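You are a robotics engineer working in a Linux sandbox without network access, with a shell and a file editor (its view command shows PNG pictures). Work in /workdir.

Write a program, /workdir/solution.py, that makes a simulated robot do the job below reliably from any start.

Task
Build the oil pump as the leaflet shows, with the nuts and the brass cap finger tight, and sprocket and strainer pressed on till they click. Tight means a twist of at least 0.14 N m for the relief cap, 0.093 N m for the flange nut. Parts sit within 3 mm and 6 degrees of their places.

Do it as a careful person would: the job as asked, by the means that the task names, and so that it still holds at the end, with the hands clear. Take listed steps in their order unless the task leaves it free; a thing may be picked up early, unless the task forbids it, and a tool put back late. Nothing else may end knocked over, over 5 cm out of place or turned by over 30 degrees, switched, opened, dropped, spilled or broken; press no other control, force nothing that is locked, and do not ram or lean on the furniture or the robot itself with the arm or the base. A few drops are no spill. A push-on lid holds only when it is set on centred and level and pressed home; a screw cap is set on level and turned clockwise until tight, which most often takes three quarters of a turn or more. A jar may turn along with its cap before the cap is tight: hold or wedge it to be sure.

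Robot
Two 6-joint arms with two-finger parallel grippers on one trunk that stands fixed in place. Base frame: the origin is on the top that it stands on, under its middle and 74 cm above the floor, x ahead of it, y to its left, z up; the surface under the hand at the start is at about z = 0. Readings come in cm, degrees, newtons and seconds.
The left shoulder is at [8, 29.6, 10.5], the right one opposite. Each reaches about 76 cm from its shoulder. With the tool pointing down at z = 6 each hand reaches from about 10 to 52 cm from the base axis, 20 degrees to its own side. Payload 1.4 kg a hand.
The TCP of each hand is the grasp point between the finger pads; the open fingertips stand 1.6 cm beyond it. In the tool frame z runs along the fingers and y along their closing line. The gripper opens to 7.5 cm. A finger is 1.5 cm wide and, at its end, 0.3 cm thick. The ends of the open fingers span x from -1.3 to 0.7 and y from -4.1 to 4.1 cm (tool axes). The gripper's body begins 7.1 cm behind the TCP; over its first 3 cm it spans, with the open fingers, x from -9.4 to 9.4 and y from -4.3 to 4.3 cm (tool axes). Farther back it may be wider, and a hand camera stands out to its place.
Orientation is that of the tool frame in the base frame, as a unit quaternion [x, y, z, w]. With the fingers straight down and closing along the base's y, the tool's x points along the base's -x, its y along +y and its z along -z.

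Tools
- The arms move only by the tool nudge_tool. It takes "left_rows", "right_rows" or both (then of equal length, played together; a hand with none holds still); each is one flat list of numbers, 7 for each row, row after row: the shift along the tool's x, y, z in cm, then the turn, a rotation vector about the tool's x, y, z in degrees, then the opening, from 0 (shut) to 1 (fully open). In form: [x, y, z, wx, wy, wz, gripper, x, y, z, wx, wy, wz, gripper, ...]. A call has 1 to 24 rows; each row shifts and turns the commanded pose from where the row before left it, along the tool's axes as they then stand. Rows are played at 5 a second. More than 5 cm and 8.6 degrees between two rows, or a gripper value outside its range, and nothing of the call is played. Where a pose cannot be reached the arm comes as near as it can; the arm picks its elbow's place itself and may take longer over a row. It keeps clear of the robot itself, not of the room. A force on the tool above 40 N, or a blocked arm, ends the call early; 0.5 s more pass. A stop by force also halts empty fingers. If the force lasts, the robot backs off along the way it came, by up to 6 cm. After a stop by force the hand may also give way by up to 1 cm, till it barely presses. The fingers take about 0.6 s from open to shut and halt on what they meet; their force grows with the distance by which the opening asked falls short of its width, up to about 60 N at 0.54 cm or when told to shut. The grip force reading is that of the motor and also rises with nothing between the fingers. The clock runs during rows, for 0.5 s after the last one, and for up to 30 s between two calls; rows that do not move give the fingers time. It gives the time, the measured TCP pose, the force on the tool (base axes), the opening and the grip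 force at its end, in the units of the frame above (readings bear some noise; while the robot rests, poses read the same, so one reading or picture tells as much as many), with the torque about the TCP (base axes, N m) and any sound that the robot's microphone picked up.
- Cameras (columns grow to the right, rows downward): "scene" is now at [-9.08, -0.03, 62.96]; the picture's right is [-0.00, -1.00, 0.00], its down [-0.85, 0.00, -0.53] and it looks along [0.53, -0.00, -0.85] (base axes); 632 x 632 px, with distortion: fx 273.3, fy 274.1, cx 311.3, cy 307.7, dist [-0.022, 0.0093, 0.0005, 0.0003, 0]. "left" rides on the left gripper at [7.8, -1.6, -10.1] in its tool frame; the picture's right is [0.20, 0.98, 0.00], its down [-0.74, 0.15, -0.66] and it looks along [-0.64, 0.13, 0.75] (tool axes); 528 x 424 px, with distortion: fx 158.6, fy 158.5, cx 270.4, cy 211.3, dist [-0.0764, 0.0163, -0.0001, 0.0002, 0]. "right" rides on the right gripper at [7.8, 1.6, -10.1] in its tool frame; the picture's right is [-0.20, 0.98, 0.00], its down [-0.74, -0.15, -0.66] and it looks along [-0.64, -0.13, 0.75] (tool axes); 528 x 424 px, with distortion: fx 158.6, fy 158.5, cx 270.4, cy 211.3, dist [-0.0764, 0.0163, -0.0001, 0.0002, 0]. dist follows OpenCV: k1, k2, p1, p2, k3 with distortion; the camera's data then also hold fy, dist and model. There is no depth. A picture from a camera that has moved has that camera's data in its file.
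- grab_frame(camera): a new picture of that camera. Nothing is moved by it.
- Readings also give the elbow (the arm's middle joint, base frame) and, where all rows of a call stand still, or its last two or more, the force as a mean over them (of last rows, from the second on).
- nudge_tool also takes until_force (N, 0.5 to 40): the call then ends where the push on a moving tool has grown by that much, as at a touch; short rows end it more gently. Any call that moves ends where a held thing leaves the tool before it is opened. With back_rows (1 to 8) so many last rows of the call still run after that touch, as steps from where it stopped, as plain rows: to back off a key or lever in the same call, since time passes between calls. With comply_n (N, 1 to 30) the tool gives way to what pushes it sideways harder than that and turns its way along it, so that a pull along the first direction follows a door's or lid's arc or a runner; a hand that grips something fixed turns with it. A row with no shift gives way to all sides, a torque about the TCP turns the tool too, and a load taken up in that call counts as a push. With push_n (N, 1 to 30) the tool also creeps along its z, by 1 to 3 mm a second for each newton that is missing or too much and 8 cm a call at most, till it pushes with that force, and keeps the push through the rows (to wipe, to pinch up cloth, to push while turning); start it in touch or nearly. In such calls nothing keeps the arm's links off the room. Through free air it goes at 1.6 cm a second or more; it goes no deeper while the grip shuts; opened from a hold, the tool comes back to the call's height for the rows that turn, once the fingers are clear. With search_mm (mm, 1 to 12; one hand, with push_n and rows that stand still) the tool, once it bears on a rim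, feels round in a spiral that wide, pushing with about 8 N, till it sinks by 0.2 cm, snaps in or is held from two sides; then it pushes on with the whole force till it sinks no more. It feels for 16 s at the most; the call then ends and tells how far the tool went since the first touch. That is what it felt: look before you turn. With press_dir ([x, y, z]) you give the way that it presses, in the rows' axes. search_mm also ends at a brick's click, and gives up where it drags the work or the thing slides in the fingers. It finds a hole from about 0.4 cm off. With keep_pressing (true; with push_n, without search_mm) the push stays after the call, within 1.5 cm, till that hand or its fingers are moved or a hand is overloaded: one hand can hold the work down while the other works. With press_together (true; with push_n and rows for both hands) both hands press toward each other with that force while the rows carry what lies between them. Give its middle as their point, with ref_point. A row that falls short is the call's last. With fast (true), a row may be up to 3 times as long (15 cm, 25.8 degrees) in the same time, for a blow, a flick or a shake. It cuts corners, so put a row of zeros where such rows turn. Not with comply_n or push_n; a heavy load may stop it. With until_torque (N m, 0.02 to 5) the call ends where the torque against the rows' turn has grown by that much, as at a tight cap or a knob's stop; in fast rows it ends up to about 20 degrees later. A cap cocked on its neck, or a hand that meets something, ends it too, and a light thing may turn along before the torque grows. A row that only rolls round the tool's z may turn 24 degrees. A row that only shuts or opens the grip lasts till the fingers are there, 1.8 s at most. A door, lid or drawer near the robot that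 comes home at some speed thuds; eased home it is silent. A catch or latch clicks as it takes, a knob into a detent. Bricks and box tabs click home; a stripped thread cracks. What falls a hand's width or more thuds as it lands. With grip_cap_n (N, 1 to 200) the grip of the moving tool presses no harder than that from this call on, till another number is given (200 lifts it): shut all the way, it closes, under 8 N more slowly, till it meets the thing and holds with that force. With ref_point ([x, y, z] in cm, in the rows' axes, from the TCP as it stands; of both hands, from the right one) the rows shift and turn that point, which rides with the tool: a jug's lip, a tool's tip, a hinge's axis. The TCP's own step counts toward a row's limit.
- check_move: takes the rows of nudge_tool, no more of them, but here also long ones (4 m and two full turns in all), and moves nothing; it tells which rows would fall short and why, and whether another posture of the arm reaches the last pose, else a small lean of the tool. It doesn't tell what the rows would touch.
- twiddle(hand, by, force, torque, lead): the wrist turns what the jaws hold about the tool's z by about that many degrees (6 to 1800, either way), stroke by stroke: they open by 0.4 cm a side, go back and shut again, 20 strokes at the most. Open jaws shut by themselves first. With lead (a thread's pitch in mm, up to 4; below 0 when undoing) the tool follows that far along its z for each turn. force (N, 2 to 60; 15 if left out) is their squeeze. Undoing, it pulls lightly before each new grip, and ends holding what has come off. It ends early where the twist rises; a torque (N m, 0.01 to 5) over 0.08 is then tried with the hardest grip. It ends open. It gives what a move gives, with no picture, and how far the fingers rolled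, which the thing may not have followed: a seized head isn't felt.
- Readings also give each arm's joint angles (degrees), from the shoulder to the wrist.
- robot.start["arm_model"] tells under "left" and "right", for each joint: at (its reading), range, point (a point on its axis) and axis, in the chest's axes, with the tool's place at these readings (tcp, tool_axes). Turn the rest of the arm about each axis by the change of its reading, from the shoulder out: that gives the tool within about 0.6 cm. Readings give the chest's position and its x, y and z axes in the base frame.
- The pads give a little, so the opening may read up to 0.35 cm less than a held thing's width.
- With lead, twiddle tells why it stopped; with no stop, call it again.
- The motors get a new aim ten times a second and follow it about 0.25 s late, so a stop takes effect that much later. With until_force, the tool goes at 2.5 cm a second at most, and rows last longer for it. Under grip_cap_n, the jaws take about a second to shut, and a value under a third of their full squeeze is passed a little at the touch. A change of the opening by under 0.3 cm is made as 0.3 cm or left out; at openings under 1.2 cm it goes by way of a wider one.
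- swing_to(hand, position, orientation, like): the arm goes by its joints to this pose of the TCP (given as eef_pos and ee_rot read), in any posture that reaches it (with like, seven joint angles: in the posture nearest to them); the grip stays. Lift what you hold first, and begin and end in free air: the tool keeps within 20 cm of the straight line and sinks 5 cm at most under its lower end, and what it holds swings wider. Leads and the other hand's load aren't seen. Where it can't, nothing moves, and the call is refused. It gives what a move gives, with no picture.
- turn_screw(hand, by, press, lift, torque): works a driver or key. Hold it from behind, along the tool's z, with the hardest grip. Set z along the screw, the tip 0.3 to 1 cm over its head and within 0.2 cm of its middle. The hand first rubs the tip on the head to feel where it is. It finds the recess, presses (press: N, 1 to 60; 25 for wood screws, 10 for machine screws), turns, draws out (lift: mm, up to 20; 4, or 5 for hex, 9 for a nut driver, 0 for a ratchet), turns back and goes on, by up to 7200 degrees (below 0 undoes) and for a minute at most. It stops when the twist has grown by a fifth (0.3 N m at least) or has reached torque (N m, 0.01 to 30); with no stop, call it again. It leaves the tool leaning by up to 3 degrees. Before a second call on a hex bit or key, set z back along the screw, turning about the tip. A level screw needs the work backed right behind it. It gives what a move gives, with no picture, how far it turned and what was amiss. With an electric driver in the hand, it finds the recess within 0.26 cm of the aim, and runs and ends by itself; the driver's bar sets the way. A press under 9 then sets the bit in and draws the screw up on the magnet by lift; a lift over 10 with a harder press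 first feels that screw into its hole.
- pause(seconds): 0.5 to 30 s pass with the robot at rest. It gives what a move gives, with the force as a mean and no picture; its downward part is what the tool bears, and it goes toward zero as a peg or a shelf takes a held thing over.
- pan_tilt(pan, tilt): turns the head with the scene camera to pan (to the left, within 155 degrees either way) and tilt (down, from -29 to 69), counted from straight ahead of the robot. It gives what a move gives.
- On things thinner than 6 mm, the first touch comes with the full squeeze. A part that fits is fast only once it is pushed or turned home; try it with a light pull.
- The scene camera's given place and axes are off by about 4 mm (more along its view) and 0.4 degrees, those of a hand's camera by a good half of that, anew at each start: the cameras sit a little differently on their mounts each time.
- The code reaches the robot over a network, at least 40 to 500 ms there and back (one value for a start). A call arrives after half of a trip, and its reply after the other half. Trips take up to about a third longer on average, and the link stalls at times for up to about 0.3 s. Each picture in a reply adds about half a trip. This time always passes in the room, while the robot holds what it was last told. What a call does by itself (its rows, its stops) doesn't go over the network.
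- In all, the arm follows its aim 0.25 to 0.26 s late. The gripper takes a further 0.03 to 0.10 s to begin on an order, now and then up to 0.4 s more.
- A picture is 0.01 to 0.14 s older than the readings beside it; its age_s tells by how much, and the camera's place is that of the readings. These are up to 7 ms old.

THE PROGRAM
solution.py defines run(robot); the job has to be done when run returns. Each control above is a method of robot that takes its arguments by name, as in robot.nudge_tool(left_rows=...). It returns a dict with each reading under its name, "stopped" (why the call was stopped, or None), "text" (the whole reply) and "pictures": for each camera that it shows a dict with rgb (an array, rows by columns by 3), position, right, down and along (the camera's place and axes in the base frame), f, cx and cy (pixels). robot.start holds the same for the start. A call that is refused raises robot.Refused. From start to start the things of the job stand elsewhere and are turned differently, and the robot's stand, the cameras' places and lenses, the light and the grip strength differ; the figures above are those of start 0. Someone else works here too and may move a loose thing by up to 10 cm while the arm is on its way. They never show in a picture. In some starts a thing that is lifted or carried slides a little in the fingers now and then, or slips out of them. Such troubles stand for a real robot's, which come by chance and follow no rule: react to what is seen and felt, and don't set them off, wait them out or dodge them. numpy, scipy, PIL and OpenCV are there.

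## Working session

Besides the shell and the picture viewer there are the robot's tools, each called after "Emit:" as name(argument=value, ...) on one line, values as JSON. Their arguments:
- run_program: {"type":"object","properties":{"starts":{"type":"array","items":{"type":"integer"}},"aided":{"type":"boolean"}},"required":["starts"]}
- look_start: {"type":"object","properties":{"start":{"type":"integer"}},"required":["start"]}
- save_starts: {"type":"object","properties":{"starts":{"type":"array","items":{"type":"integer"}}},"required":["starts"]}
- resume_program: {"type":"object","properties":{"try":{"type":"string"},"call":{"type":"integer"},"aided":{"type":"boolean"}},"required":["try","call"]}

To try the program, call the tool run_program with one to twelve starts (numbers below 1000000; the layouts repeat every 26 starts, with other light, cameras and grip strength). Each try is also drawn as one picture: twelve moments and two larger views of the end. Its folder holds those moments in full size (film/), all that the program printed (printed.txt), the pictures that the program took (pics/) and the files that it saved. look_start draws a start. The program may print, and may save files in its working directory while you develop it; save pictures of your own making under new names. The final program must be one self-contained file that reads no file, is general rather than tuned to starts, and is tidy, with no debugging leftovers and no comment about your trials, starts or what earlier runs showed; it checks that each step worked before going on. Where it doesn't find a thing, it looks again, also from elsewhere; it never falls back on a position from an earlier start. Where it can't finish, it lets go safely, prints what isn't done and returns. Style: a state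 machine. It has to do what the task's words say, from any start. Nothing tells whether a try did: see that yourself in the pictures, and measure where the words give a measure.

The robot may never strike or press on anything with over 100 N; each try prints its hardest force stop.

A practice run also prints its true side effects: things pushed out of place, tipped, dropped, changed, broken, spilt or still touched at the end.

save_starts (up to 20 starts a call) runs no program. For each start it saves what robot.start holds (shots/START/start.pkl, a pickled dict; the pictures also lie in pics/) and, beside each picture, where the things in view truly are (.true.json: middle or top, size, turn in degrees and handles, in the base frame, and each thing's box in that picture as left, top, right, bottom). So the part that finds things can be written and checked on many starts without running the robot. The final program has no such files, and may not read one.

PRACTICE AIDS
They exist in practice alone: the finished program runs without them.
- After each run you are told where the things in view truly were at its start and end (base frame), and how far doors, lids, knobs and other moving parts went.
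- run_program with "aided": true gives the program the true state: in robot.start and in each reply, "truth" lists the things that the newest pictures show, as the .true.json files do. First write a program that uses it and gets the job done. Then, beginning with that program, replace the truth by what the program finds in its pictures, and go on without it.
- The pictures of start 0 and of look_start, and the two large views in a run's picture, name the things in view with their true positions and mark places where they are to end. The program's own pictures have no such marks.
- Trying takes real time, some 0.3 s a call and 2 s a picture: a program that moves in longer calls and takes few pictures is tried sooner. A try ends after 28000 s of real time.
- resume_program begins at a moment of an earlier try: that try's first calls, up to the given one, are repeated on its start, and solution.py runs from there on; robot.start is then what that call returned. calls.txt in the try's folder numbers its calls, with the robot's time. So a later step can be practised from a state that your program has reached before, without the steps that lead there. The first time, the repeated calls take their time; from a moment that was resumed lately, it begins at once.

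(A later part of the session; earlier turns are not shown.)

```bash
cd /workdir && ls -la . src runs && cat src/p1_geom.py
```

```text
.:
total 56
drwxr-xr-x  8 agent agent 4096 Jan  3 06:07 .
drwxr-xr-x 22 root  root  4096 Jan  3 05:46 ..
-rw-r--r--  1 agent agent 4505 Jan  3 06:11 lib.py
drwxr-xr-x  2 agent agent 4096 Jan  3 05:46 pics
drwxr-xr-x 19 agent agent 4096 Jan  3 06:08 runs
drwxr-xr-x 28 agent agent 4096 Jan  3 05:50 shots
-rw-r--r--  1 agent agent 4352 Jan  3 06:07 solution.py
drwxr-xr-x  2 agent agent 4096 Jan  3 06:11 src
drwxr-xr-x  3 agent agent 4096 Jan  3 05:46 start0
drwxr-xr-x  2 agent agent 4096 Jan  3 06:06 tmp
-rw-r--r--  1 agent agent 1562 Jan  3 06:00 tools.py

runs:
total 76
drwxr-xr-x 19 agent agent 4096 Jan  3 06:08 .
drwxr-xr-x  8 agent agent 4096 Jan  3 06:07 ..
drwxr-xr-x  3 agent agent 4096 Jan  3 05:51 003_start5
drwxr-xr-x  4 agent agent 4096 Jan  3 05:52 004_start5
drwxr-xr-x  4 agent agent 4096 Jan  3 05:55 005_start5
drwxr-xr-x  4 agent agent 4096 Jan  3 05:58 006_start5
drwxr-xr-x  4 agent agent 4096 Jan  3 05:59 007_start5
drwxr-xr-x  4 agent agent 4096 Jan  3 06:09 008_start0
drwxr-xr-x  4 agent agent 4096 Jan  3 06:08 008_start1
drwxr-xr-x  4 agent agent 4096 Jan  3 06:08 008_start10
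drwxr-xr-x  4 agent agent 4096 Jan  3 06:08 008_start11
drwxr-xr-x  4 agent agent 4096 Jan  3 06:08 008_start2
drwxr-xr-x  4 agent agent 4096 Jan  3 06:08 008_start3
drwxr-xr-x  4 agent agent 4096 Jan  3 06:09 008_start4
drwxr-xr-x  4 agent agent 4096 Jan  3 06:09 008_start5
drwxr-xr-x  4 agent agent 4096 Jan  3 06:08 008_start6
drwxr-xr-x  4 agent agent 4096 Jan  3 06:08 008_start7
drwxr-xr-x  4 agent agent 4096 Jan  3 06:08 008_start8
drwxr-xr-x  4 agent agent 4096 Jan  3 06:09 008_start9

src:
total 40
drwxr-xr-x 2 agent agent  4096 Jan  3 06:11 .
drwxr-xr-x 8 agent agent  4096 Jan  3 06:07 ..
-rw-r--r-- 1 agent agent  3821 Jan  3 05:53 explore_base.py
-rw-r--r-- 1 agent agent  2215 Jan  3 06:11 p1_geom.py
-rw-r--r-- 1 agent agent  6405 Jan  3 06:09 p2_solid.py
-rw-r--r-- 1 agent agent   946 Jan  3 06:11 p3_models.py
-rw-r--r-- 1 agent agent 10609 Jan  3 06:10 p4_view.py
import itertools
import math
from dataclasses import dataclass, field
from functools import cached_property, lru_cache

import cv2
import numpy as np
from scipy.spatial import ConvexHull
from scipy.spatial.transform import Rotation


# ---------------------------------------------------------------------------
# Poses: 4 x 4 matrices, in centimetres and degrees
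# ---------------------------------------------------------------------------

UP = np.array([0.0, 0.0, 1.0])


def shift(x, y=None, z=None):
    pose = np.eye(4)
    pose[:3, 3] = x if y is None else (x, y, z)
    return pose


def turn(vector):
    """The pose that turns by a rotation vector."""
    pose = np.eye(4)
    pose[:3, :3] = cv2.Rodrigues(np.radians(np.asarray(vector, float)))[0]
    return pose


def turn_x(angle):
    return turn((angle, 0, 0))


def turn_y(angle):
    return turn((0, angle, 0))


def turn_z(angle):
    return turn((0, 0, angle))


def turn_of(pose):
    """The rotation vector of a pose."""
    return Rotation.from_matrix(pose[:3, :3]).as_rotvec(degrees=True)


def turn_about(point, vector):
    return shift(point) @ turn(vector) @ shift(-np.asarray(point))


def inverse(pose):
    back = np.eye(4)
    back[:3, :3] = pose[:3, :3].T
    back[:3, 3] = -pose[:3, :3].T @ pose[:3, 3]
    return back


def apply(pose, points):
    return np.asarray(points, float) @ pose[:3, :3].T + pose[:3, 3]


def length(vector):
    return float(np.linalg.norm(vector))


def unit(vectors):
    vectors = np.asarray(vectors, float)
    return vectors / (np.linalg.norm(vectors, axis=-1, keepdims=True) + 1e-12)


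def wrap(angle, period=360.0):
    return (angle + period / 2) % period - period / 2


def bearing(vector):
    return math.degrees(math.atan2(vector[1], vector[0]))


def turn_between(a, b):
    """The shortest rotation vector that takes direction a to direction b."""
    axis = np.cross(a, b)
    return unit(axis) * math.degrees(math.atan2(length(axis), np.dot(a, b)))


def tilt_of(pose):
    return math.degrees(math.acos(np.clip(pose[2, 2], -1, 1)))


def blend(a, b, share):
    pose = a @ turn(turn_of(inverse(a) @ b) * share)
    pose[:3, 3] = a[:3, 3] + (b[:3, 3] - a[:3, 3]) * share
    return pose
```

```bash
cd /workdir && cat src/p2_solid.py src/p3_models.py
```

```text
# ---------------------------------------------------------------------------
# Shapes: stacks of prisms and cones that know their own edges
# ---------------------------------------------------------------------------

def circle(radius, x=0.0, y=0.0, corners=36):
    angles = np.arange(corners) * 2 * np.pi / corners
    return np.c_[x + radius * np.cos(angles), y + radius * np.sin(angles)]


def rectangle(width, depth, x=0.0, y=0.0):
    return np.array([(-1, -1), (1, -1), (1, 1), (-1, 1)]) * (width / 2, depth / 2) + (x, y)


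def hull(*outlines):
    points = np.vstack(outlines)
    return points[ConvexHull(points).vertices]


def toothed(teeth, flank):
    """The outline of a wheel; flank lists (radius, half width) from a tooth's root to its tip."""
    tooth = [(r, -w, 0) for r, w in flank] + [(r, w, 0) for r, w in flank[::-1]]
    return np.vstack([apply(turn_z(360 * k / teeth), tooth)[:, :2] for k in range(teeth)])


HIDDEN, FAINT, CLEAR = range(3)


@dataclass
class Layer:
    """An outline drawn from height low to high; a convex one may end there in another outline, head.

    shows tells how well the lower rim, the upper rim and the corners between them can be seen:
    a faint edge counts only where it borders on the background.
    """
    outline: np.ndarray
    low: float
    high: float
    head: np.ndarray = None
    hole: bool = False
    shows: tuple = (CLEAR, CLEAR, CLEAR)

    def rings(self):
        head = self.outline if self.head is None else self.head
        return [np.c_[ring, np.full(len(ring), z)] for ring, z in ((self.outline, self.low), (head, self.high))]

    def walls(self):
        foot, head = self.rings()
        return unit(np.cross(np.roll(foot, -1, 0) - foot, head - foot))


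def bore(outline, low, high):
    return Layer(outline, low, high, hole=True, shows=(CLEAR if low == 0 else HIDDEN, CLEAR, HIDDEN))


class Solid:
    CELL = 0.04
    CREASE = math.cos(math.radians(40))

    def __init__(self, layers, spacing=0.15):
        corners = np.vstack([ring for layer in layers if not layer.hole for ring in layer.rings()])
        self.corners = corners[ConvexHull(corners).vertices]
        self.least, self.most = corners.min(0), corners.max(0)
        self.height = self.most[2]
        self.radius = np.hypot(corners[:, 0], corners[:, 1]).max()
        self.layers = [(layer, self._inside_test(layer)) for layer in layers]
        samples = [edge for layer in layers for edge in self._edges(layer, spacing)]
        points, along, first, second, shows = (np.concatenate(column) for column in zip(*samples))
        around = [self.contains(points + 0.08 * (a * unit(first + second) + b * unit(first - second)))
                  for a, b in ((1, 0), (-1, 0), (0, 1), (0, -1))]
        sharp = np.sum(first * second, 1) < self.CREASE
        real = (~around[0] & around[1]) & (shows != HIDDEN) & ~(sharp & (around[2] != around[3]))
        self.points, self.along, self.clear = points[real], along[real], (sharp & (shows == CLEAR))[real]
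        self.faces = first[real], second[real]

    def _inside_test(self, layer):
        if layer.head is not None:
            walls = layer.walls()
            offsets = np.sum(walls * layer.rings()[0], 1)
            return lambda points: np.all(points @ walls.T < offsets, 1)
        size = np.ceil((self.most - self.least)[:2] / self.CELL).astype(int) + 2
        corners = np.round((layer.outline - self.least[:2]) / self.CELL * 16).astype(np.int32)
        mask = cv2.fillPoly(np.zeros(size[::-1], np.uint8), [corners], 1, shift=4).T > 0
        return lambda points: mask[tuple(np.round((points[:, :2] - self.least[:2]) / self.CELL).astype(int).T)]

    @staticmethod
    def _edges(layer, spacing):
        """Yields points on edges, with the edge's direction, its two faces' normals and how it shows."""
        foot, head = layer.rings()
        walls = layer.walls() * (-1 if layer.hole else 1)
        for shows, ring, normal in zip(layer.shows, (foot, head), (-UP, UP)):
            sides = np.roll(ring, -1, 0) - ring
            ends = np.r_[0, np.cumsum(np.linalg.norm(sides, axis=1))]
            number = max(16, int(ends[-1] / spacing))
            marks = (np.arange(number) + 0.5) * ends[-1] / number
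            side = np.searchsorted(ends, marks) - 1
            along = unit(sides[side])
            for sign in (1, -1):
                yield (ring[side] + along * (marks - ends[side])[:, None], along, walls[side],
                       np.tile(sign * normal, (number, 1)), np.full(number, shows))
        number = int(np.linalg.norm(head - foot, axis=1).max() / spacing)
        for k in range(number):
            yield (foot + (head - foot) * (k + 0.5) / number, unit(head - foot), walls, np.roll(walls, 1, 0),
                   np.full(len(foot), layer.shows[2]))

    def contains(self, points):
        result = np.zeros(points.shape[:-1], bool)
        near = np.all((points > self.least) & (points < self.most), axis=-1)
        points = points[near]
        inside = np.zeros(len(points), bool)
        for layer, test in self.layers:
            level = np.flatnonzero((points[:, 2] >= layer.low) & (points[:, 2] < layer.high))
            inside[level[test(points[level])]] = not layer.hole
        result[near] = inside
        return result

    def hides(self, points, eye):
        """Which of the points the solid hides from the eye (all in the solid's frame)."""
        rays = eye - points
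        reach = np.linalg.norm(rays, axis=1)
        rays = rays / reach[:, None] + 1e-9
        a, b = (self.least - points) / rays, (self.most - points) / rays
        enter = np.maximum(np.minimum(a, b).max(1), 0.1)
        leave = np.minimum(np.maximum(a, b).min(1), reach)
        crossing = np.flatnonzero(leave > enter)
        steps = enter[crossing, None] + (leave - enter)[crossing, None] * np.linspace(0.02, 1, 36) ** 1.5
        hidden = np.zeros(len(points), bool)
        hidden[crossing] = self.contains(points[crossing, None] + steps[..., None] * rays[crossing, None]).any(1)
        return hidden

    def edges_seen_from(self, eye):
        first, second = (np.sum(face * (eye - self.points), 1) > 0 for face in self.faces)
        index = np.flatnonzero((first != second) | (self.clear & first))
        lifted = self.points[index] + 0.07 * unit(self.faces[0][index] + self.faces[1][index])
        return index[~self.hides(lifted, eye)]
# ---------------------------------------------------------------------------
# The hand
# ---------------------------------------------------------------------------

SIDE = {"right": 1, "left": -1}
FULL_OPENING = 7.5
# Cross-sections of a finger in the tool frame: z, back and front in x, inner and outer face in y.
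FINGER = ((-4.81, -5.87, 0.65, 0.286, 2.244), (-1.25, -3.02, 0.65, 0.11, 0.761),
          (1.27, -0.60, 0.65, -0.013, 0.311), (1.374, -0.16, 0.50, -0.018, 0.15))


@lru_cache(maxsize=64)
def fingers(opening):
    layers = []
    for side in (-1, 1):
        rings = [rectangle(front - back, outer - inner, (front + back) / 2, side * (opening + inner + outer) / 2)
                 for _, back, front, inner, outer in FINGER]
        layers += [Layer(rings[k], FINGER[k][0], FINGER[k + 1][0], rings[k + 1],
                         shows=(HIDDEN, FAINT if k == 2 else HIDDEN, FAINT)) for k in range(3)]
    return Solid(layers)
```

```bash
cd /workdir && cat src/p4_view.py
```

```text
# ---------------------------------------------------------------------------
# Pictures, and fitting shapes to the edges in them
# ---------------------------------------------------------------------------

EDGE_CONTRAST = 5.0
DIRECTIONS = 12


class View:
    """A picture with its camera; pose takes the camera's frame to the base frame."""

    def __init__(self, picture):
        self.rgb = np.asarray(picture["rgb"])
        self.image = cv2.GaussianBlur(self.rgb.astype(np.float32), (0, 0), 0.6)
        self.focal = np.array([picture["f"], picture.get("fy", picture["f"])])
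        self.centre = np.array([picture["cx"], picture["cy"]])
        self.lens = np.array(picture.get("dist", np.zeros(5)), float)
        axes = np.column_stack([picture["right"], picture["down"], picture["along"]])
        self.pose = shift(picture["position"])
        self.pose[:3, :3] = Rotation.from_matrix(axes).as_matrix()
        self.usable = np.zeros(self.rgb.shape[:2], np.uint8)
        self.usable[3:-3, 3:-3] = 1

    @property
    def eye(self):
        return self.pose[:3, 3]

    def project(self, points):
        local = (np.asarray(points, float) - self.eye) @ self.pose[:3, :3]
        depth = np.maximum(local[..., 2], 1e-3)
        x, y = (np.clip(local[..., k] / depth, -4, 4) for k in (0, 1))
        k1, k2, p1, p2, k3 = self.lens
        r2 = x * x + y * y
        gain = 1 + r2 * (k1 + r2 * (k2 + r2 * k3))
        bent = np.stack([x * gain + 2 * p1 * x * y + p2 * (r2 + 2 * x * x),
                         y * gain + p1 * (r2 + 2 * y * y) + 2 * p2 * x * y], -1)
        return bent * self.focal + self.centre

    def rays(self, pixels):
        flat = ((np.asarray(pixels, float) - self.centre) / self.focal).reshape(-1, 1, 2)
        flat = cv2.undistortPointsIter(flat, np.eye(3), self.lens, None, None, (cv2.TERM_CRITERIA_COUNT, 30, 0))
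        return unit(np.c_[flat[:, 0], np.ones(len(flat))]) @ self.pose[:3, :3].T

    def on_level(self, pixels, height):
        rays = self.rays(pixels)
        return self.eye + rays * ((height - self.eye[2]) / np.minimum(rays[:, 2:], -1e-3))

    def sample(self, pixels, image=None, smooth=cv2.INTER_LINEAR):
        """Values of an image at pixels, which are given as an array of two dimensions or three."""
        image = self.image if image is None else image
        grid = np.asarray(pixels, np.float32)
        if grid.size == 0:
            return np.zeros(grid.shape[:-1] + image.shape[2:], image.dtype)
        values = cv2.remap(image, grid.reshape(len(grid), -1, 2), None, smooth)
        return values.reshape(grid.shape[:-1] + image.shape[2:])

    def shows(self, pixels):
        return self.sample(pixels, self.usable, cv2.INTER_NEAREST) > 0

    @cached_property
    def edge_distances(self):
        """For each of the directions, every pixel's distance from an edge whose normal points that way."""
        soft = cv2.GaussianBlur(self.image, (0, 0), 0.6)
        dx, dy = (cv2.Scharr(soft, -1, *order, scale=1 / 32) for order in ((1, 0), (0, 1)))
        xx, yy = contrast(dx) ** 2, contrast(dy) ** 2
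        angle = np.arctan2(contrast(dx + dy) ** 2 - xx - yy, xx - yy) / 2
        size = np.sqrt(xx + yy) * 100
        edges = cv2.Canny((size * np.cos(angle)).astype(np.int16), (size * np.sin(angle)).astype(np.int16),
                          70 * EDGE_CONTRAST, 130 * EDGE_CONTRAST, L2gradient=True) > 0
        sector = angle / np.pi * DIRECTIONS
        maps = [edges & (np.abs(wrap(sector - k, DIRECTIONS)) < 1.2) for k in range(DIRECTIONS)]
        maps = np.stack([cv2.distanceTransform((~m).astype(np.uint8), cv2.DIST_L2, 3) for m in maps])
        return np.minimum(maps, 100)


class Outline:
    """The edges of a solid as one view should show them."""

    def __init__(self, view, solid, pose, others=()):
        index = solid.edges_seen_from(apply(inverse(pose), view.eye))
        self.whole = len(index)
        index = index[view.shows(view.project(apply(pose, solid.points[index])))]
        for other, other_pose in others:
            back = inverse(other_pose)
            index = index[~other.hides(apply(back @ pose, solid.points[index]), apply(back, view.eye))]
        self.view, self.index = view, index
        self.points, self.along = solid.points[index], solid.along[index]

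    def place(self, pose):
        """The points in the base frame, their pixels, and the edges' directions and normals there."""
        points = apply(pose, self.points)
        pixels = self.view.project(points)
        along = unit(self.view.project(points + 0.02 * self.along @ pose[:3, :3].T) - pixels)
        return points, pixels, along, along[:, ::-1] * (1, -1)

    def measure(self, pose, reach):
        """Looks across each edge for the picture's edge.

        Gives the points, the pixels that each moves across its edge per cm, the way
        to the edge in pixels, and a weight that is zero where there is none.
        """
        points, pixels, along, normals = self.place(pose)
        offsets = np.arange(-reach - 1.5, reach + 1.51, 0.5)
        lines = pixels[:, None] + offsets[:, None] * normals[:, None]
        profile = sum(self.view.sample(lines + side * along[:, None], smooth=cv2.INTER_CUBIC)
                      for side in (-0.8, 0, 0.8)) / 3
        slope = contrast(profile[:, 2:] - profile[:, :-2]) * self.view.shows(lines[:, 1:-1])
        before, here, after = slope[:, :-2], slope[:, 1:-1], slope[:, 2:]
        strength = here ** 2 / (here ** 2 + EDGE_CONTRAST ** 2)
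        peaks = (here > before) & (here >= after) & (before > 0) & (after > 0)
        merit = peaks * strength * here ** 0.3 * np.exp(-0.7 * (offsets[2:-2] / reach) ** 2)
        best = np.arange(len(points)), merit.argmax(1)
        bend = np.minimum(before[best] - 2 * here[best] + after[best], -1e-6)
        way = offsets[2:-2][best[1]] + 0.25 * np.clip((before[best] - after[best]) / bend, -1, 1)
        gain = np.stack([np.sum((self.view.project(points + step) - pixels) * normals, 1) / 0.01
                         for step in np.eye(3) * 0.01], 1)
        return points, gain, way, strength[best] * peaks[best]


def contrast(difference):
    """The size of a colour difference, with hue counted more than brightness."""
    grey = difference.mean(-1)
    return np.sqrt(grey ** 2 + 2.0 * np.sum((difference - grey[..., None]) ** 2, -1))


@dataclass
class Fit:
    pose: np.ndarray
    support: float
    count: int
    spread: np.ndarray


def fit(solid, pose, views, doubt, pivot=None, others=(), reaches=(4, 3, 2, 1.5, 1.5), expected=None):
    """Moves a solid (or one for each view) till its edges lie on those of the views.

    doubt tells how far it may be off the expected pose: along the axes of pivot in cm,
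    then about them in degrees. support is the share of its edges that are then found.
    """
    shapes = solid if isinstance(solid, list) else [solid] * len(views)
    expected = pose if expected is None else expected
    pivot = shift(expected[:3, 3]) if pivot is None else pivot
    back = inverse(pivot)
    stiffness = np.diag(1 / np.square(doubt))
    information, support, count = stiffness, 0.0, 0
    for round_, reach in enumerate(reaches):
        if round_ % 2 == 0:
            outlines = [Outline(view, shape, pose, others) for view, shape in zip(views, shapes)]
            outlines = [outline for outline in outlines if len(outline.points) > 3]
        if not outlines:
            return Fit(pose, 0.0, 0, np.asarray(doubt, float))
        measured = [outline.measure(pose, reach) for outline in outlines]
        points, gain, way, weight = (np.concatenate(column) for column in zip(*measured))
        gain = gain @ pivot[:3, :3]
        slopes = np.c_[gain, np.radians(np.cross(apply(back, points), gain))]
        strayed = back @ pose @ inverse(expected) @ pivot
        strayed = np.r_[strayed[:3, 3], turn_of(strayed)]
        step = np.zeros(6)
        for scale in np.array([1.0, 0.6, 0.4, 0.3, 0.3]) * reach:
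            trust = weight / (1 + ((way - slopes @ step) / scale) ** 2) ** 2 / max(1.0, reach / 2) ** 2
            information = slopes.T @ (slopes * trust[:, None]) + stiffness
            step = np.linalg.solve(information, slopes.T @ (trust * way) - stiffness @ strayed)
        pose = pivot @ shift(step[:3]) @ turn(step[3:]) @ back @ pose
        support, count = float(np.mean(weight * np.exp(-((way - slopes @ step) / 0.9) ** 2))), len(way)
    return Fit(pose, support, count, np.sqrt(np.diag(np.linalg.inv(information))))


def search(solid, pose, view, doubt, pivot=None, others=(), tries=3000, keep=4):
    """The few distinct poses, within about twice the doubt, whose edges lie nearest to those of the view."""
    outline = Outline(view, solid, pose, others)
    if len(outline.points) < 4:
        return [pose]
    random = np.random.default_rng(0)
    pivot = shift(pose[:3, 3]) if pivot is None else pivot
    local = inverse(pivot) @ pose
    some = random.permutation(len(outline.points))[:120]
    ends = apply(local, np.r_[outline.points[some], outline.points[some] + 0.05 * outline.along[some]])
    limit = np.array(view.usable.shape[::-1]) - 1

    def distances(steps):
        turns = pivot[:3, :3] @ Rotation.from_rotvec(steps[:, 3:], degrees=True).as_matrix()
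        placed = ends @ turns.transpose(0, 2, 1) + apply(pivot, steps[:, :3])[:, None]
        pixels, ahead = np.split(view.project(placed), 2, axis=1)
        along = ahead - pixels
        sector = np.round(np.arctan2(-along[..., 0], along[..., 1]) / np.pi * DIRECTIONS).astype(int)
        cell = np.clip(np.round(pixels).astype(int), 0, limit)
        return pixels, view.edge_distances[sector % DIRECTIONS, cell[..., 1], cell[..., 0]]

    steps = random.normal(size=(tries, 6)) * doubt
    pixels, gaps = distances(steps)
    scatter = float(np.median(np.linalg.norm(pixels - pixels.mean(0), axis=-1)))
    for share, survivors in ((0.3, 30), (0.15, 16), (0.07, 8), (0.0, keep)):
        tolerance = max(1.2, share * scatter)
        merit = np.mean(1 / (1 + (gaps / tolerance) ** 2), 1)
        best = []
        while len(best) < survivors and merit.max() > 0:
            best.append(merit.argmax())
            merit[np.abs(pixels[:, :12] - pixels[best[-1], :12]).mean((1, 2)) < max(1.0, tolerance / 3)] = 0
        steps = steps[best]
        if share:
            brood = np.repeat(steps, tries // 3 // len(steps), 0)
            steps = np.r_[steps, brood + random.normal(size=brood.shape) * doubt * share]
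            pixels, gaps = distances(steps)
    return [pivot @ shift(step[:3]) @ turn(step[3:]) @ local for step in steps]
```

```bash
cd /workdir && cat lib.py tools.py src/explore_base.py; cat /tmp/ba.py
```

```text
import glob
from tools import *
for f in sorted(glob.glob('/workdir/src/p[0-9]*.py')):
    exec(compile(open(f).read(),f,'exec'))
def draw(view,items,scale=3,margin=12,others=(),box=None,g=.7):
    px=[]
    for i,(s,T) in enumerate(items):
        o=Outline(view,s,T,[it for j,it in enumerate(items) if j!=i]+list(others)); px.append(o.place(T)[1])
    allp=np.vstack(px)
    H,W=view.rgb.shape[:2]
    if box is None:
        if len(allp)==0: allp=np.array([[0,0],[W,H]])
        lo=np.maximum(allp.min(0)-margin,0).astype(int);hi=np.minimum(allp.max(0)+margin,[W,H]).astype(int)
    else: lo,hi=np.maximum(np.array(box[:2]),0).astype(int),np.minimum(np.array(box[2:]),[W,H]).astype(int)
    if scale>20: scale=scale/max(hi-lo)
    im=cv2.resize(gam(view.rgb[lo[1]:hi[1],lo[0]:hi[0]],g),None,fx=scale,fy=scale,interpolation=cv2.INTER_CUBIC)
    cols=[(255,0,0),(0,255,255),(255,255,0),(255,0,255),(0,255,0)]
    for i,p in enumerate(px):
        for u in (p-lo+.5)*scale-.5: cv2.circle(im,(int(round(u[0]*8)),int(round(u[1]*8))),6,cols[i%5],-1,cv2.LINE_AA,3)
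    return im if H==632 else im[::-1,::-1].copy()
from scipy.spatial import cKDTree
def bundle(build,P,free,obs,rounds=(3,2,2,1.5,1.5),verbose=True):
    """obs: list of dict(view,pose,doubt,pivot,expected,others,key)"""
    P=dict(P)
    for reach in rounds:
        M={}
        for key in {k for o in obs for k in o.get('keys',[None])}:
            bb=(lambda p: build(p,key)) if key is not None else build
            S=bb(P);D=[]
            for k in free:
                S2=bb({**P,k:P[k]+.02})
                d,i=cKDTree(np.c_[S2.points,S2.along*2,S2.faces[0]*.2]).query(np.c_[S.points,S.along*2,S.faces[0]*.2])
                e=S2.points[i]-S.points;e-=S2.along[i]*np.sum(e*S2.along[i],1)[:,None];e/=.02
                e[np.linalg.norm(e,axis=1)>2]=0;D.append(e)
            M[key]=S,np.stack(D,-1)
        H=np.eye(len(free))*100;g=np.zeros(len(free));sup=[]
        for o in obs:
            vs=o.get('views') or [o['view']];SD=[M[k] for k in o.get('keys',[None]*len(vs))]
            f=fit([x[0] for x in SD],o['pose'],vs,o['doubt'],o.get('pivot'),o.get('others',()),reaches=(reach+1,reach),expected=o['expected']);o['pose']=f.pose;o['support']=f.support;sup.append(f.support)
            ols=[(Outline(v,S,f.pose,o.get('others',())),D) for v,(S,D) in zip(vs,SD)];ols=[x for x in ols if len(x[0].index)>4]
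            if not ols: continue
            pts,gain,way,w,DD=(np.concatenate(c) for c in zip(*[ol.measure(f.pose,reach)+(D[ol.index],) for ol,D in ols]))
            w=w/(1+(way/(.4*reach))**2)**2
            pv=o.get('pivot'); pv=shift(o['expected'][:3,3]) if pv is None else pv
            gl=gain@pv[:3,:3];A=np.c_[gl,np.radians(np.cross(apply(inverse(pv),pts),gl))];B=np.einsum('ni,nik->nk',gain@f.pose[:3,:3],DD)
            K=np.diag(1/np.square(o['doubt']));st=inverse(pv)@f.pose@inverse(o['expected'])@pv;st=np.r_[st[:3,3],turn_of(st)]
            Haa=A.T@(A*w[:,None])+K;Hab=A.T@(B*w[:,None])
            H+=B.T@(B*w[:,None])-Hab.T@np.linalg.solve(Haa,Hab);g+=B.T@(w*way)-Hab.T@np.linalg.solve(Haa,A.T@(w*way)-K@st)
        st=np.linalg.solve(H,g)
        for k,s in zip(free,st): P[k]=round(float(P[k]+np.clip(s,-.2,.2)),3)
        if verbose: print(reach,np.mean(sup).round(3),np.abs(st).max().round(3),end=' | ')
    print()
    return P
def toolpose(o,h):
    T=shift(o[h+'_eef_pos']);T[:3,:3]=Rot.from_quat(o[h+'_ee_rot']).as_matrix();return T
def mount0(h):
    sg=1 if h=='right' else -1
    T=shift(7.8,1.6*sg,-10.1);r=unit([-.203*sg,.979,0]);a=unit([-.643,-.1333*sg,.7543]);T[:3,:3]=Rot.from_matrix(np.c_[r,np.cross(a,r),a]).as_matrix();return T
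def calib_mount(h,V):
    vs=[];ss=[]
    for k,c,o in V:
        v=View(c);v.pose=mount0(h);v.usable[268:]=0;vs.append(v);ss.append(fingers(round(o[h+'_grip_width'],1)))
    f=fit(ss,np.eye(4),vs,[.17,.17,.17,.12,.12,.12],shift(v.eye),reaches=(6,5,3,2,1.5,1.5))
    return inverse(f.pose)@mount0(h)
def mask_own(v,M,w):
    keep=v.pose;v.pose=M;v.usable[258:]=0
    for sg in (-1,1):
        for k in range(3):
            P=[(x,sg*(w/2+y),z) for z,b,f,i,o in FINGER[k:k+2] for x in (b,f) for y in (i,o)]
            if k==0: P+=[(.7,sg*(w/2+y),-6.5) for y in (.3,2.5)]
            cv2.fillConvexPoly(v.usable,cv2.convexHull(np.round(v.project(np.array(P))).astype(np.int32)),0)
    v.usable=cv2.erode(v.usable,np.ones((3,3),np.uint8));v.pose=keep
def handview(k,c,o,M):
    v=View(c);v.pose=toolpose(o,k)@M[k];mask_own(v,M[k],o[k+'_grip_width']);return v
import numpy as np, cv2, json, pickle, glob
def loadpic(f):
    c=json.load(open(f[:-4]+'.json')); c['rgb']=cv2.imread(f)[:,:,::-1].copy()
    for k in ('position','right','down','along','dist'): c[k]=np.array(c[k],float)
    return c
def proj(c,P):
    R=np.array([c['right'],c['down'],c['along']]); X=(P-c['position'])@R.T
    z=np.maximum(X[...,2],1e-3);x=X[...,0]/z;y=X[...,1]/z;r2=x*x+y*y;k1,k2,p1,p2,k3=c['dist']
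    g=1+k1*r2+k2*r2*r2
    return np.stack([c['f']*(x*g+2*p1*x*y+p2*(r2+2*x*x))+c['cx'],c['fy']*(y*g+p1*(r2+2*y*y)+2*p2*x*y)+c['cy']],-1)
def rect(c,o,u,v,w,h,res):
    a,b=np.meshgrid((np.arange(int(w/res))+.5)*res-w/2,(np.arange(int(h/res))+.5)*res-h/2)
    P=np.array(o)+a[...,None]*np.array(u)+b[...,None]*np.array(v)
    m=proj(c,P).astype(np.float32)
    return cv2.remap(c['rgb'],m[...,0],m[...,1],cv2.INTER_CUBIC)
def grid(ims,n):
    H=max(i.shape[0] for i in ims);W=max(i.shape[1] for i in ims)
    ims=[np.pad(i,((0,H-i.shape[0]),(0,W-i.shape[1]),(0,0))) for i in ims]
    while len(ims)%n: ims.append(np.zeros_like(ims[0]))
    return np.vstack([np.hstack(ims[i:i+n]) for i in range(0,len(ims),n)])
def save(f,im): cv2.imwrite(f,np.ascontiguousarray(im[:,:,::-1]))
from scipy.spatial.transform import Rotation as Rot
np.set_printoptions(suppress=True,linewidth=200)
def views(run):
    L=pickle.load(open(f'runs/{run}/log.pkl','rb'));out=[]
    for n,kw,o,P in L:
        if 'left_eef_pos' in o: last=o
        for k,c in P.items(): out.append((k,c,last))
    return out
def gam(im,g=.7): return (255*(im/255)**g).astype(np.uint8)
import numpy as np, cv2, pickle, json, time, math
from scipy.spatial.transform import Rotation as Rot
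np.set_printoptions(suppress=True,linewidth=200)
def rv(v): return cv2.Rodrigues(np.asarray(v,float))[0]
def logm(R): return Rot.from_matrix(R).as_rotvec()
def Rz(d): return rv([0,0,np.radians(d)])
def Ry(d): return rv([0,np.radians(d),0])
def Rx(d): return rv([np.radians(d),0,0])
DOWN=np.diag([-1.,1,-1])
SG={'right':1,'left':-1}
LO=np.array([-148,-88,2,-88,2,-118.]);HI=np.array([173,118,175,88,178,118.])
CAMP={'left':np.array([7.83,-1.69,-10.08]),'right':np.array([7.77,1.5,-9.99])}
CAMZ={'left':np.array([-.643,.133,.754]),'right':np.array([-.643,-.133,.754])}
def fk(h,q):
    sg=SG[h]
    R=Rz(sg*q[0]);p=np.array([6,-30*sg,10.5])+R@[2,0,0]
    R=R@Ry(q[1]);p=p+R@[0,0,26.4]
    R=R@Ry(q[2]-13.76);p=p+R@[0,0,25.22]
    R=R@Ry(q[3]+13.76);p=p+R@[0,0,7.4]
    R=R@Rx(sg*(q[4]-90))@Rz(sg*q[5]);p=p+R@[4.4,0,16.63]
    return p,R
def ik(h,p,R,m=2):
    sg=SG[h]; w=p-R@[4.4,0,16.63]-[6,-30*sg,10.5]
    a=math.degrees(math.atan2(w[1],w[0])); M=Rz(-a)@R
    t=-math.degrees(math.asin(M[1,2])); ph=math.degrees(math.atan2(M[0,2],M[2,2]))%360; ro=math.degrees(math.atan2(M[1,0],M[1,1]))
    r=math.hypot(w[0],w[1])-2-7.4*math.sin(math.radians(ph)); z=w[2]-7.4*math.cos(math.radians(ph))
    c=(r*r+z*z-26.4**2-25.22**2)/(2*26.4*25.22)
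    if abs(c)>1: return None
    e=math.acos(c); s=math.degrees(math.atan2(r,z)-math.atan2(25.22*math.sin(e),26.4+25.22*c)); e=math.degrees(e)+13.76
    q=np.array([sg*a,s,e,ph-s-e,90+sg*t,sg*ro])
    return q if np.all(q>LO+m) and np.all(q<HI-m) else None

class Bot:
    def __init__(s,robot):
        s.r=robot; s.last=robot.start; s.log=[]; s.grip={'left':1.,'right':1.}
        s.cmd={h:s.pose(h) for h in SG}; s.keep('start',{},robot.start)
    def pose(s,h): return np.array(s.last[h+'_eef_pos']),Rot.from_quat(s.last[h+'_ee_rot']).as_matrix()
    def q(s,h): return np.array(s.last[h+'_joint angles'])[[0,1,3,4,5,6]]
    def keep(s,name,kw,o):
        s.log.append((name,kw,{k:v for k,v in o.items() if k!='pictures'},{c:{k:v for k,v in p.items()} for c,p in (o.get('pictures') or {}).items()}))
        if 'left_eef_pos' in o: s.last=o
        return o
    def call(s,name,**kw):
        return s.keep(name,kw,getattr(s.r,name)(**kw))
    def play(s,h,poses,say=True,**kw):
        p0,R0=s.cmd[h];rows=[]
        for p,R in poses:
            rows.append(list(R0.T@(p-p0))+list(np.degrees(logm(R0.T@R)))+[s.grip[h]]);p0,R0=p,R
        for i in range(0,len(rows),24):
            o=s.call('nudge_tool',**{h+'_rows':[float(x) for r in rows[i:i+24] for x in r]},**kw)
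            if o['stopped']: break
        p1,R1=s.pose(h); s.cmd[h]=(p1,R1) if o['stopped'] else (p,R)
        extra={k:v for k,v in o.items() if not k.startswith(('left_','right_','chest','head','t','pic','stopped')) and 'joints allow' not in k}
        if say: print('goto',h,np.round(p,2),'err',np.round(p1-p,2),np.round(np.degrees(logm(R1@R.T)),1),'F',o[h+'_contact_force'],'w',o[h+'_grip_width'],'t',o['t'],o['stopped'],extra or '')
        return o
    def goto(s,h,p,R,step=2.,ang=6.,**kw):
        p0,R0=s.cmd[h];p=np.array(p,float);w=logm(R0.T@R); n=int(max(1,np.ceil(np.linalg.norm(p-p0)/step),np.ceil(np.degrees(np.linalg.norm(w))/ang)))
        return s.play(h,[(p0+(p-p0)*i/n,R0@rv(w*i/n)) for i in range(1,n+1)],**kw)
    def gotoj(s,h,p,R,**kw):
        q0=ik(h,*s.cmd[h],m=-5);q1=ik(h,np.array(p,float),R)
        n=int(max(1,np.ceil(np.abs(q1-q0).sum()/7)))
        return s.play(h,[fk(h,q0+(q1-q0)*i/n) for i in range(1,n+1)],**kw)
    def snap(s,c): return s.call('grab_frame',camera=c)
    def save(s): pickle.dump(s.log,open('log.pkl','wb'))
    def azim(s,h,p): return math.degrees(math.atan2(p[1]+30*SG[h],p[0]-6))
def truth(o,name): return [t for t in o['truth'] if t['name']==name]
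import sys; sys.path.insert(0,'/workdir')
from lib import *
import time
P=dict(pw=20,pd=15,px=1.2,py=1.2,ph=.6,top=4.6,floor=2.6,pr=2.05,gx=1.6,br=.7,s0=-5.4,s1x=2.6,s1y=3.7,sr=.4,sh=2.1,bx=7.5,bro=1.0,bri=.75,bh=.8,tx=-2.5,ty=6.1,tr=.85,
 x0=-5.4,y0=0,x1=2.6,y1=-3.7,x2=7.9,y2=0,x3=-2.6,y3=6.4,x4=-2.7,y4=-2.7,r0=1.2,r1=1.2,r2=1.4,r3=1.4,r4=1.2,wx=8.8,wy=6.3,wr=.7)
def body(p):
    g=type('G',(),p)
    out=hull(*[circle(p[f'r{i}'],p[f'x{i}'],p[f'y{i}']) for i in range(5)])
    L=[Layer(rectangle(g.pw,g.pd,g.px,g.py),0,g.ph,shows=(FAINT,FAINT,FAINT)),Layer(out,g.ph,g.top),Layer(circle(g.bro,g.bx),g.top,g.top+g.bh,shows=(HIDDEN,FAINT,FAINT))]
    L+=[Layer(circle(g.sr,x,y),g.top,g.top+g.sh,shows=(CLEAR,FAINT,FAINT)) for x,y in ((g.s0,0),(g.s1x,g.s1y),(g.s1x,-g.s1y))]
    L+=[Layer(circle(g.wr,g.px+a*g.wx,g.py+b*g.wy),g.ph,g.ph+.12,shows=(CLEAR,FAINT,HIDDEN)) for a in (-1,1) for b in (-1,1)]
    for s in (-1,1): L+=[bore(circle(g.pr,s*g.gx),g.floor,g.top),bore(circle(g.br,s*g.gx),g.ph,g.floor)]
    L+=[bore(circle(g.bri,g.bx),1,g.top+g.bh),bore(circle(g.tr,g.tx,g.ty),1,g.top)]
    return Solid(L,.25)
if __name__=='__main__':
    A=[v for v in views('006_start5')[3:] if v[0]!='scene'];V=A[:44];F=views('008_start5')
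    M={'left':calib_mount('left',F[3:6]),'right':calib_mount('right',F[6:9])}
    S=body(P);T0=shift(39.6,3.9,0)@turn_z(-89);obs=[]
    for i,(k,c,o) in enumerate(V):
        v=handview(k,c,o,M);pv=shift(o[k+'_eef_pos']);db=[.5,.5,.5,3,3,3]
        f=max((fit(S,T,[v],db,pv,expected=T0) for T in search(S,T0,v,db,pv)),key=lambda f:f.support)
        obs.append(dict(view=v,pose=f.pose,doubt=db,pivot=pv,expected=T0))
    P=bundle(body,P,[k for k in P if k not in('pw','sr')],obs,(4,3,3,3,2,2,2,2,1.5,1.5,1.5));print(P)
    S=body(P)
    save('tmp/a.png',grid([draw(o['view'],[(S,o['pose'])],600) for o in obs[::8]],3))
    print([round(o['support'],2) for o in obs])
    pickle.dump((P,M,[o['pose'] for o in obs]),open('tmp/ba.pkl','wb'))
```

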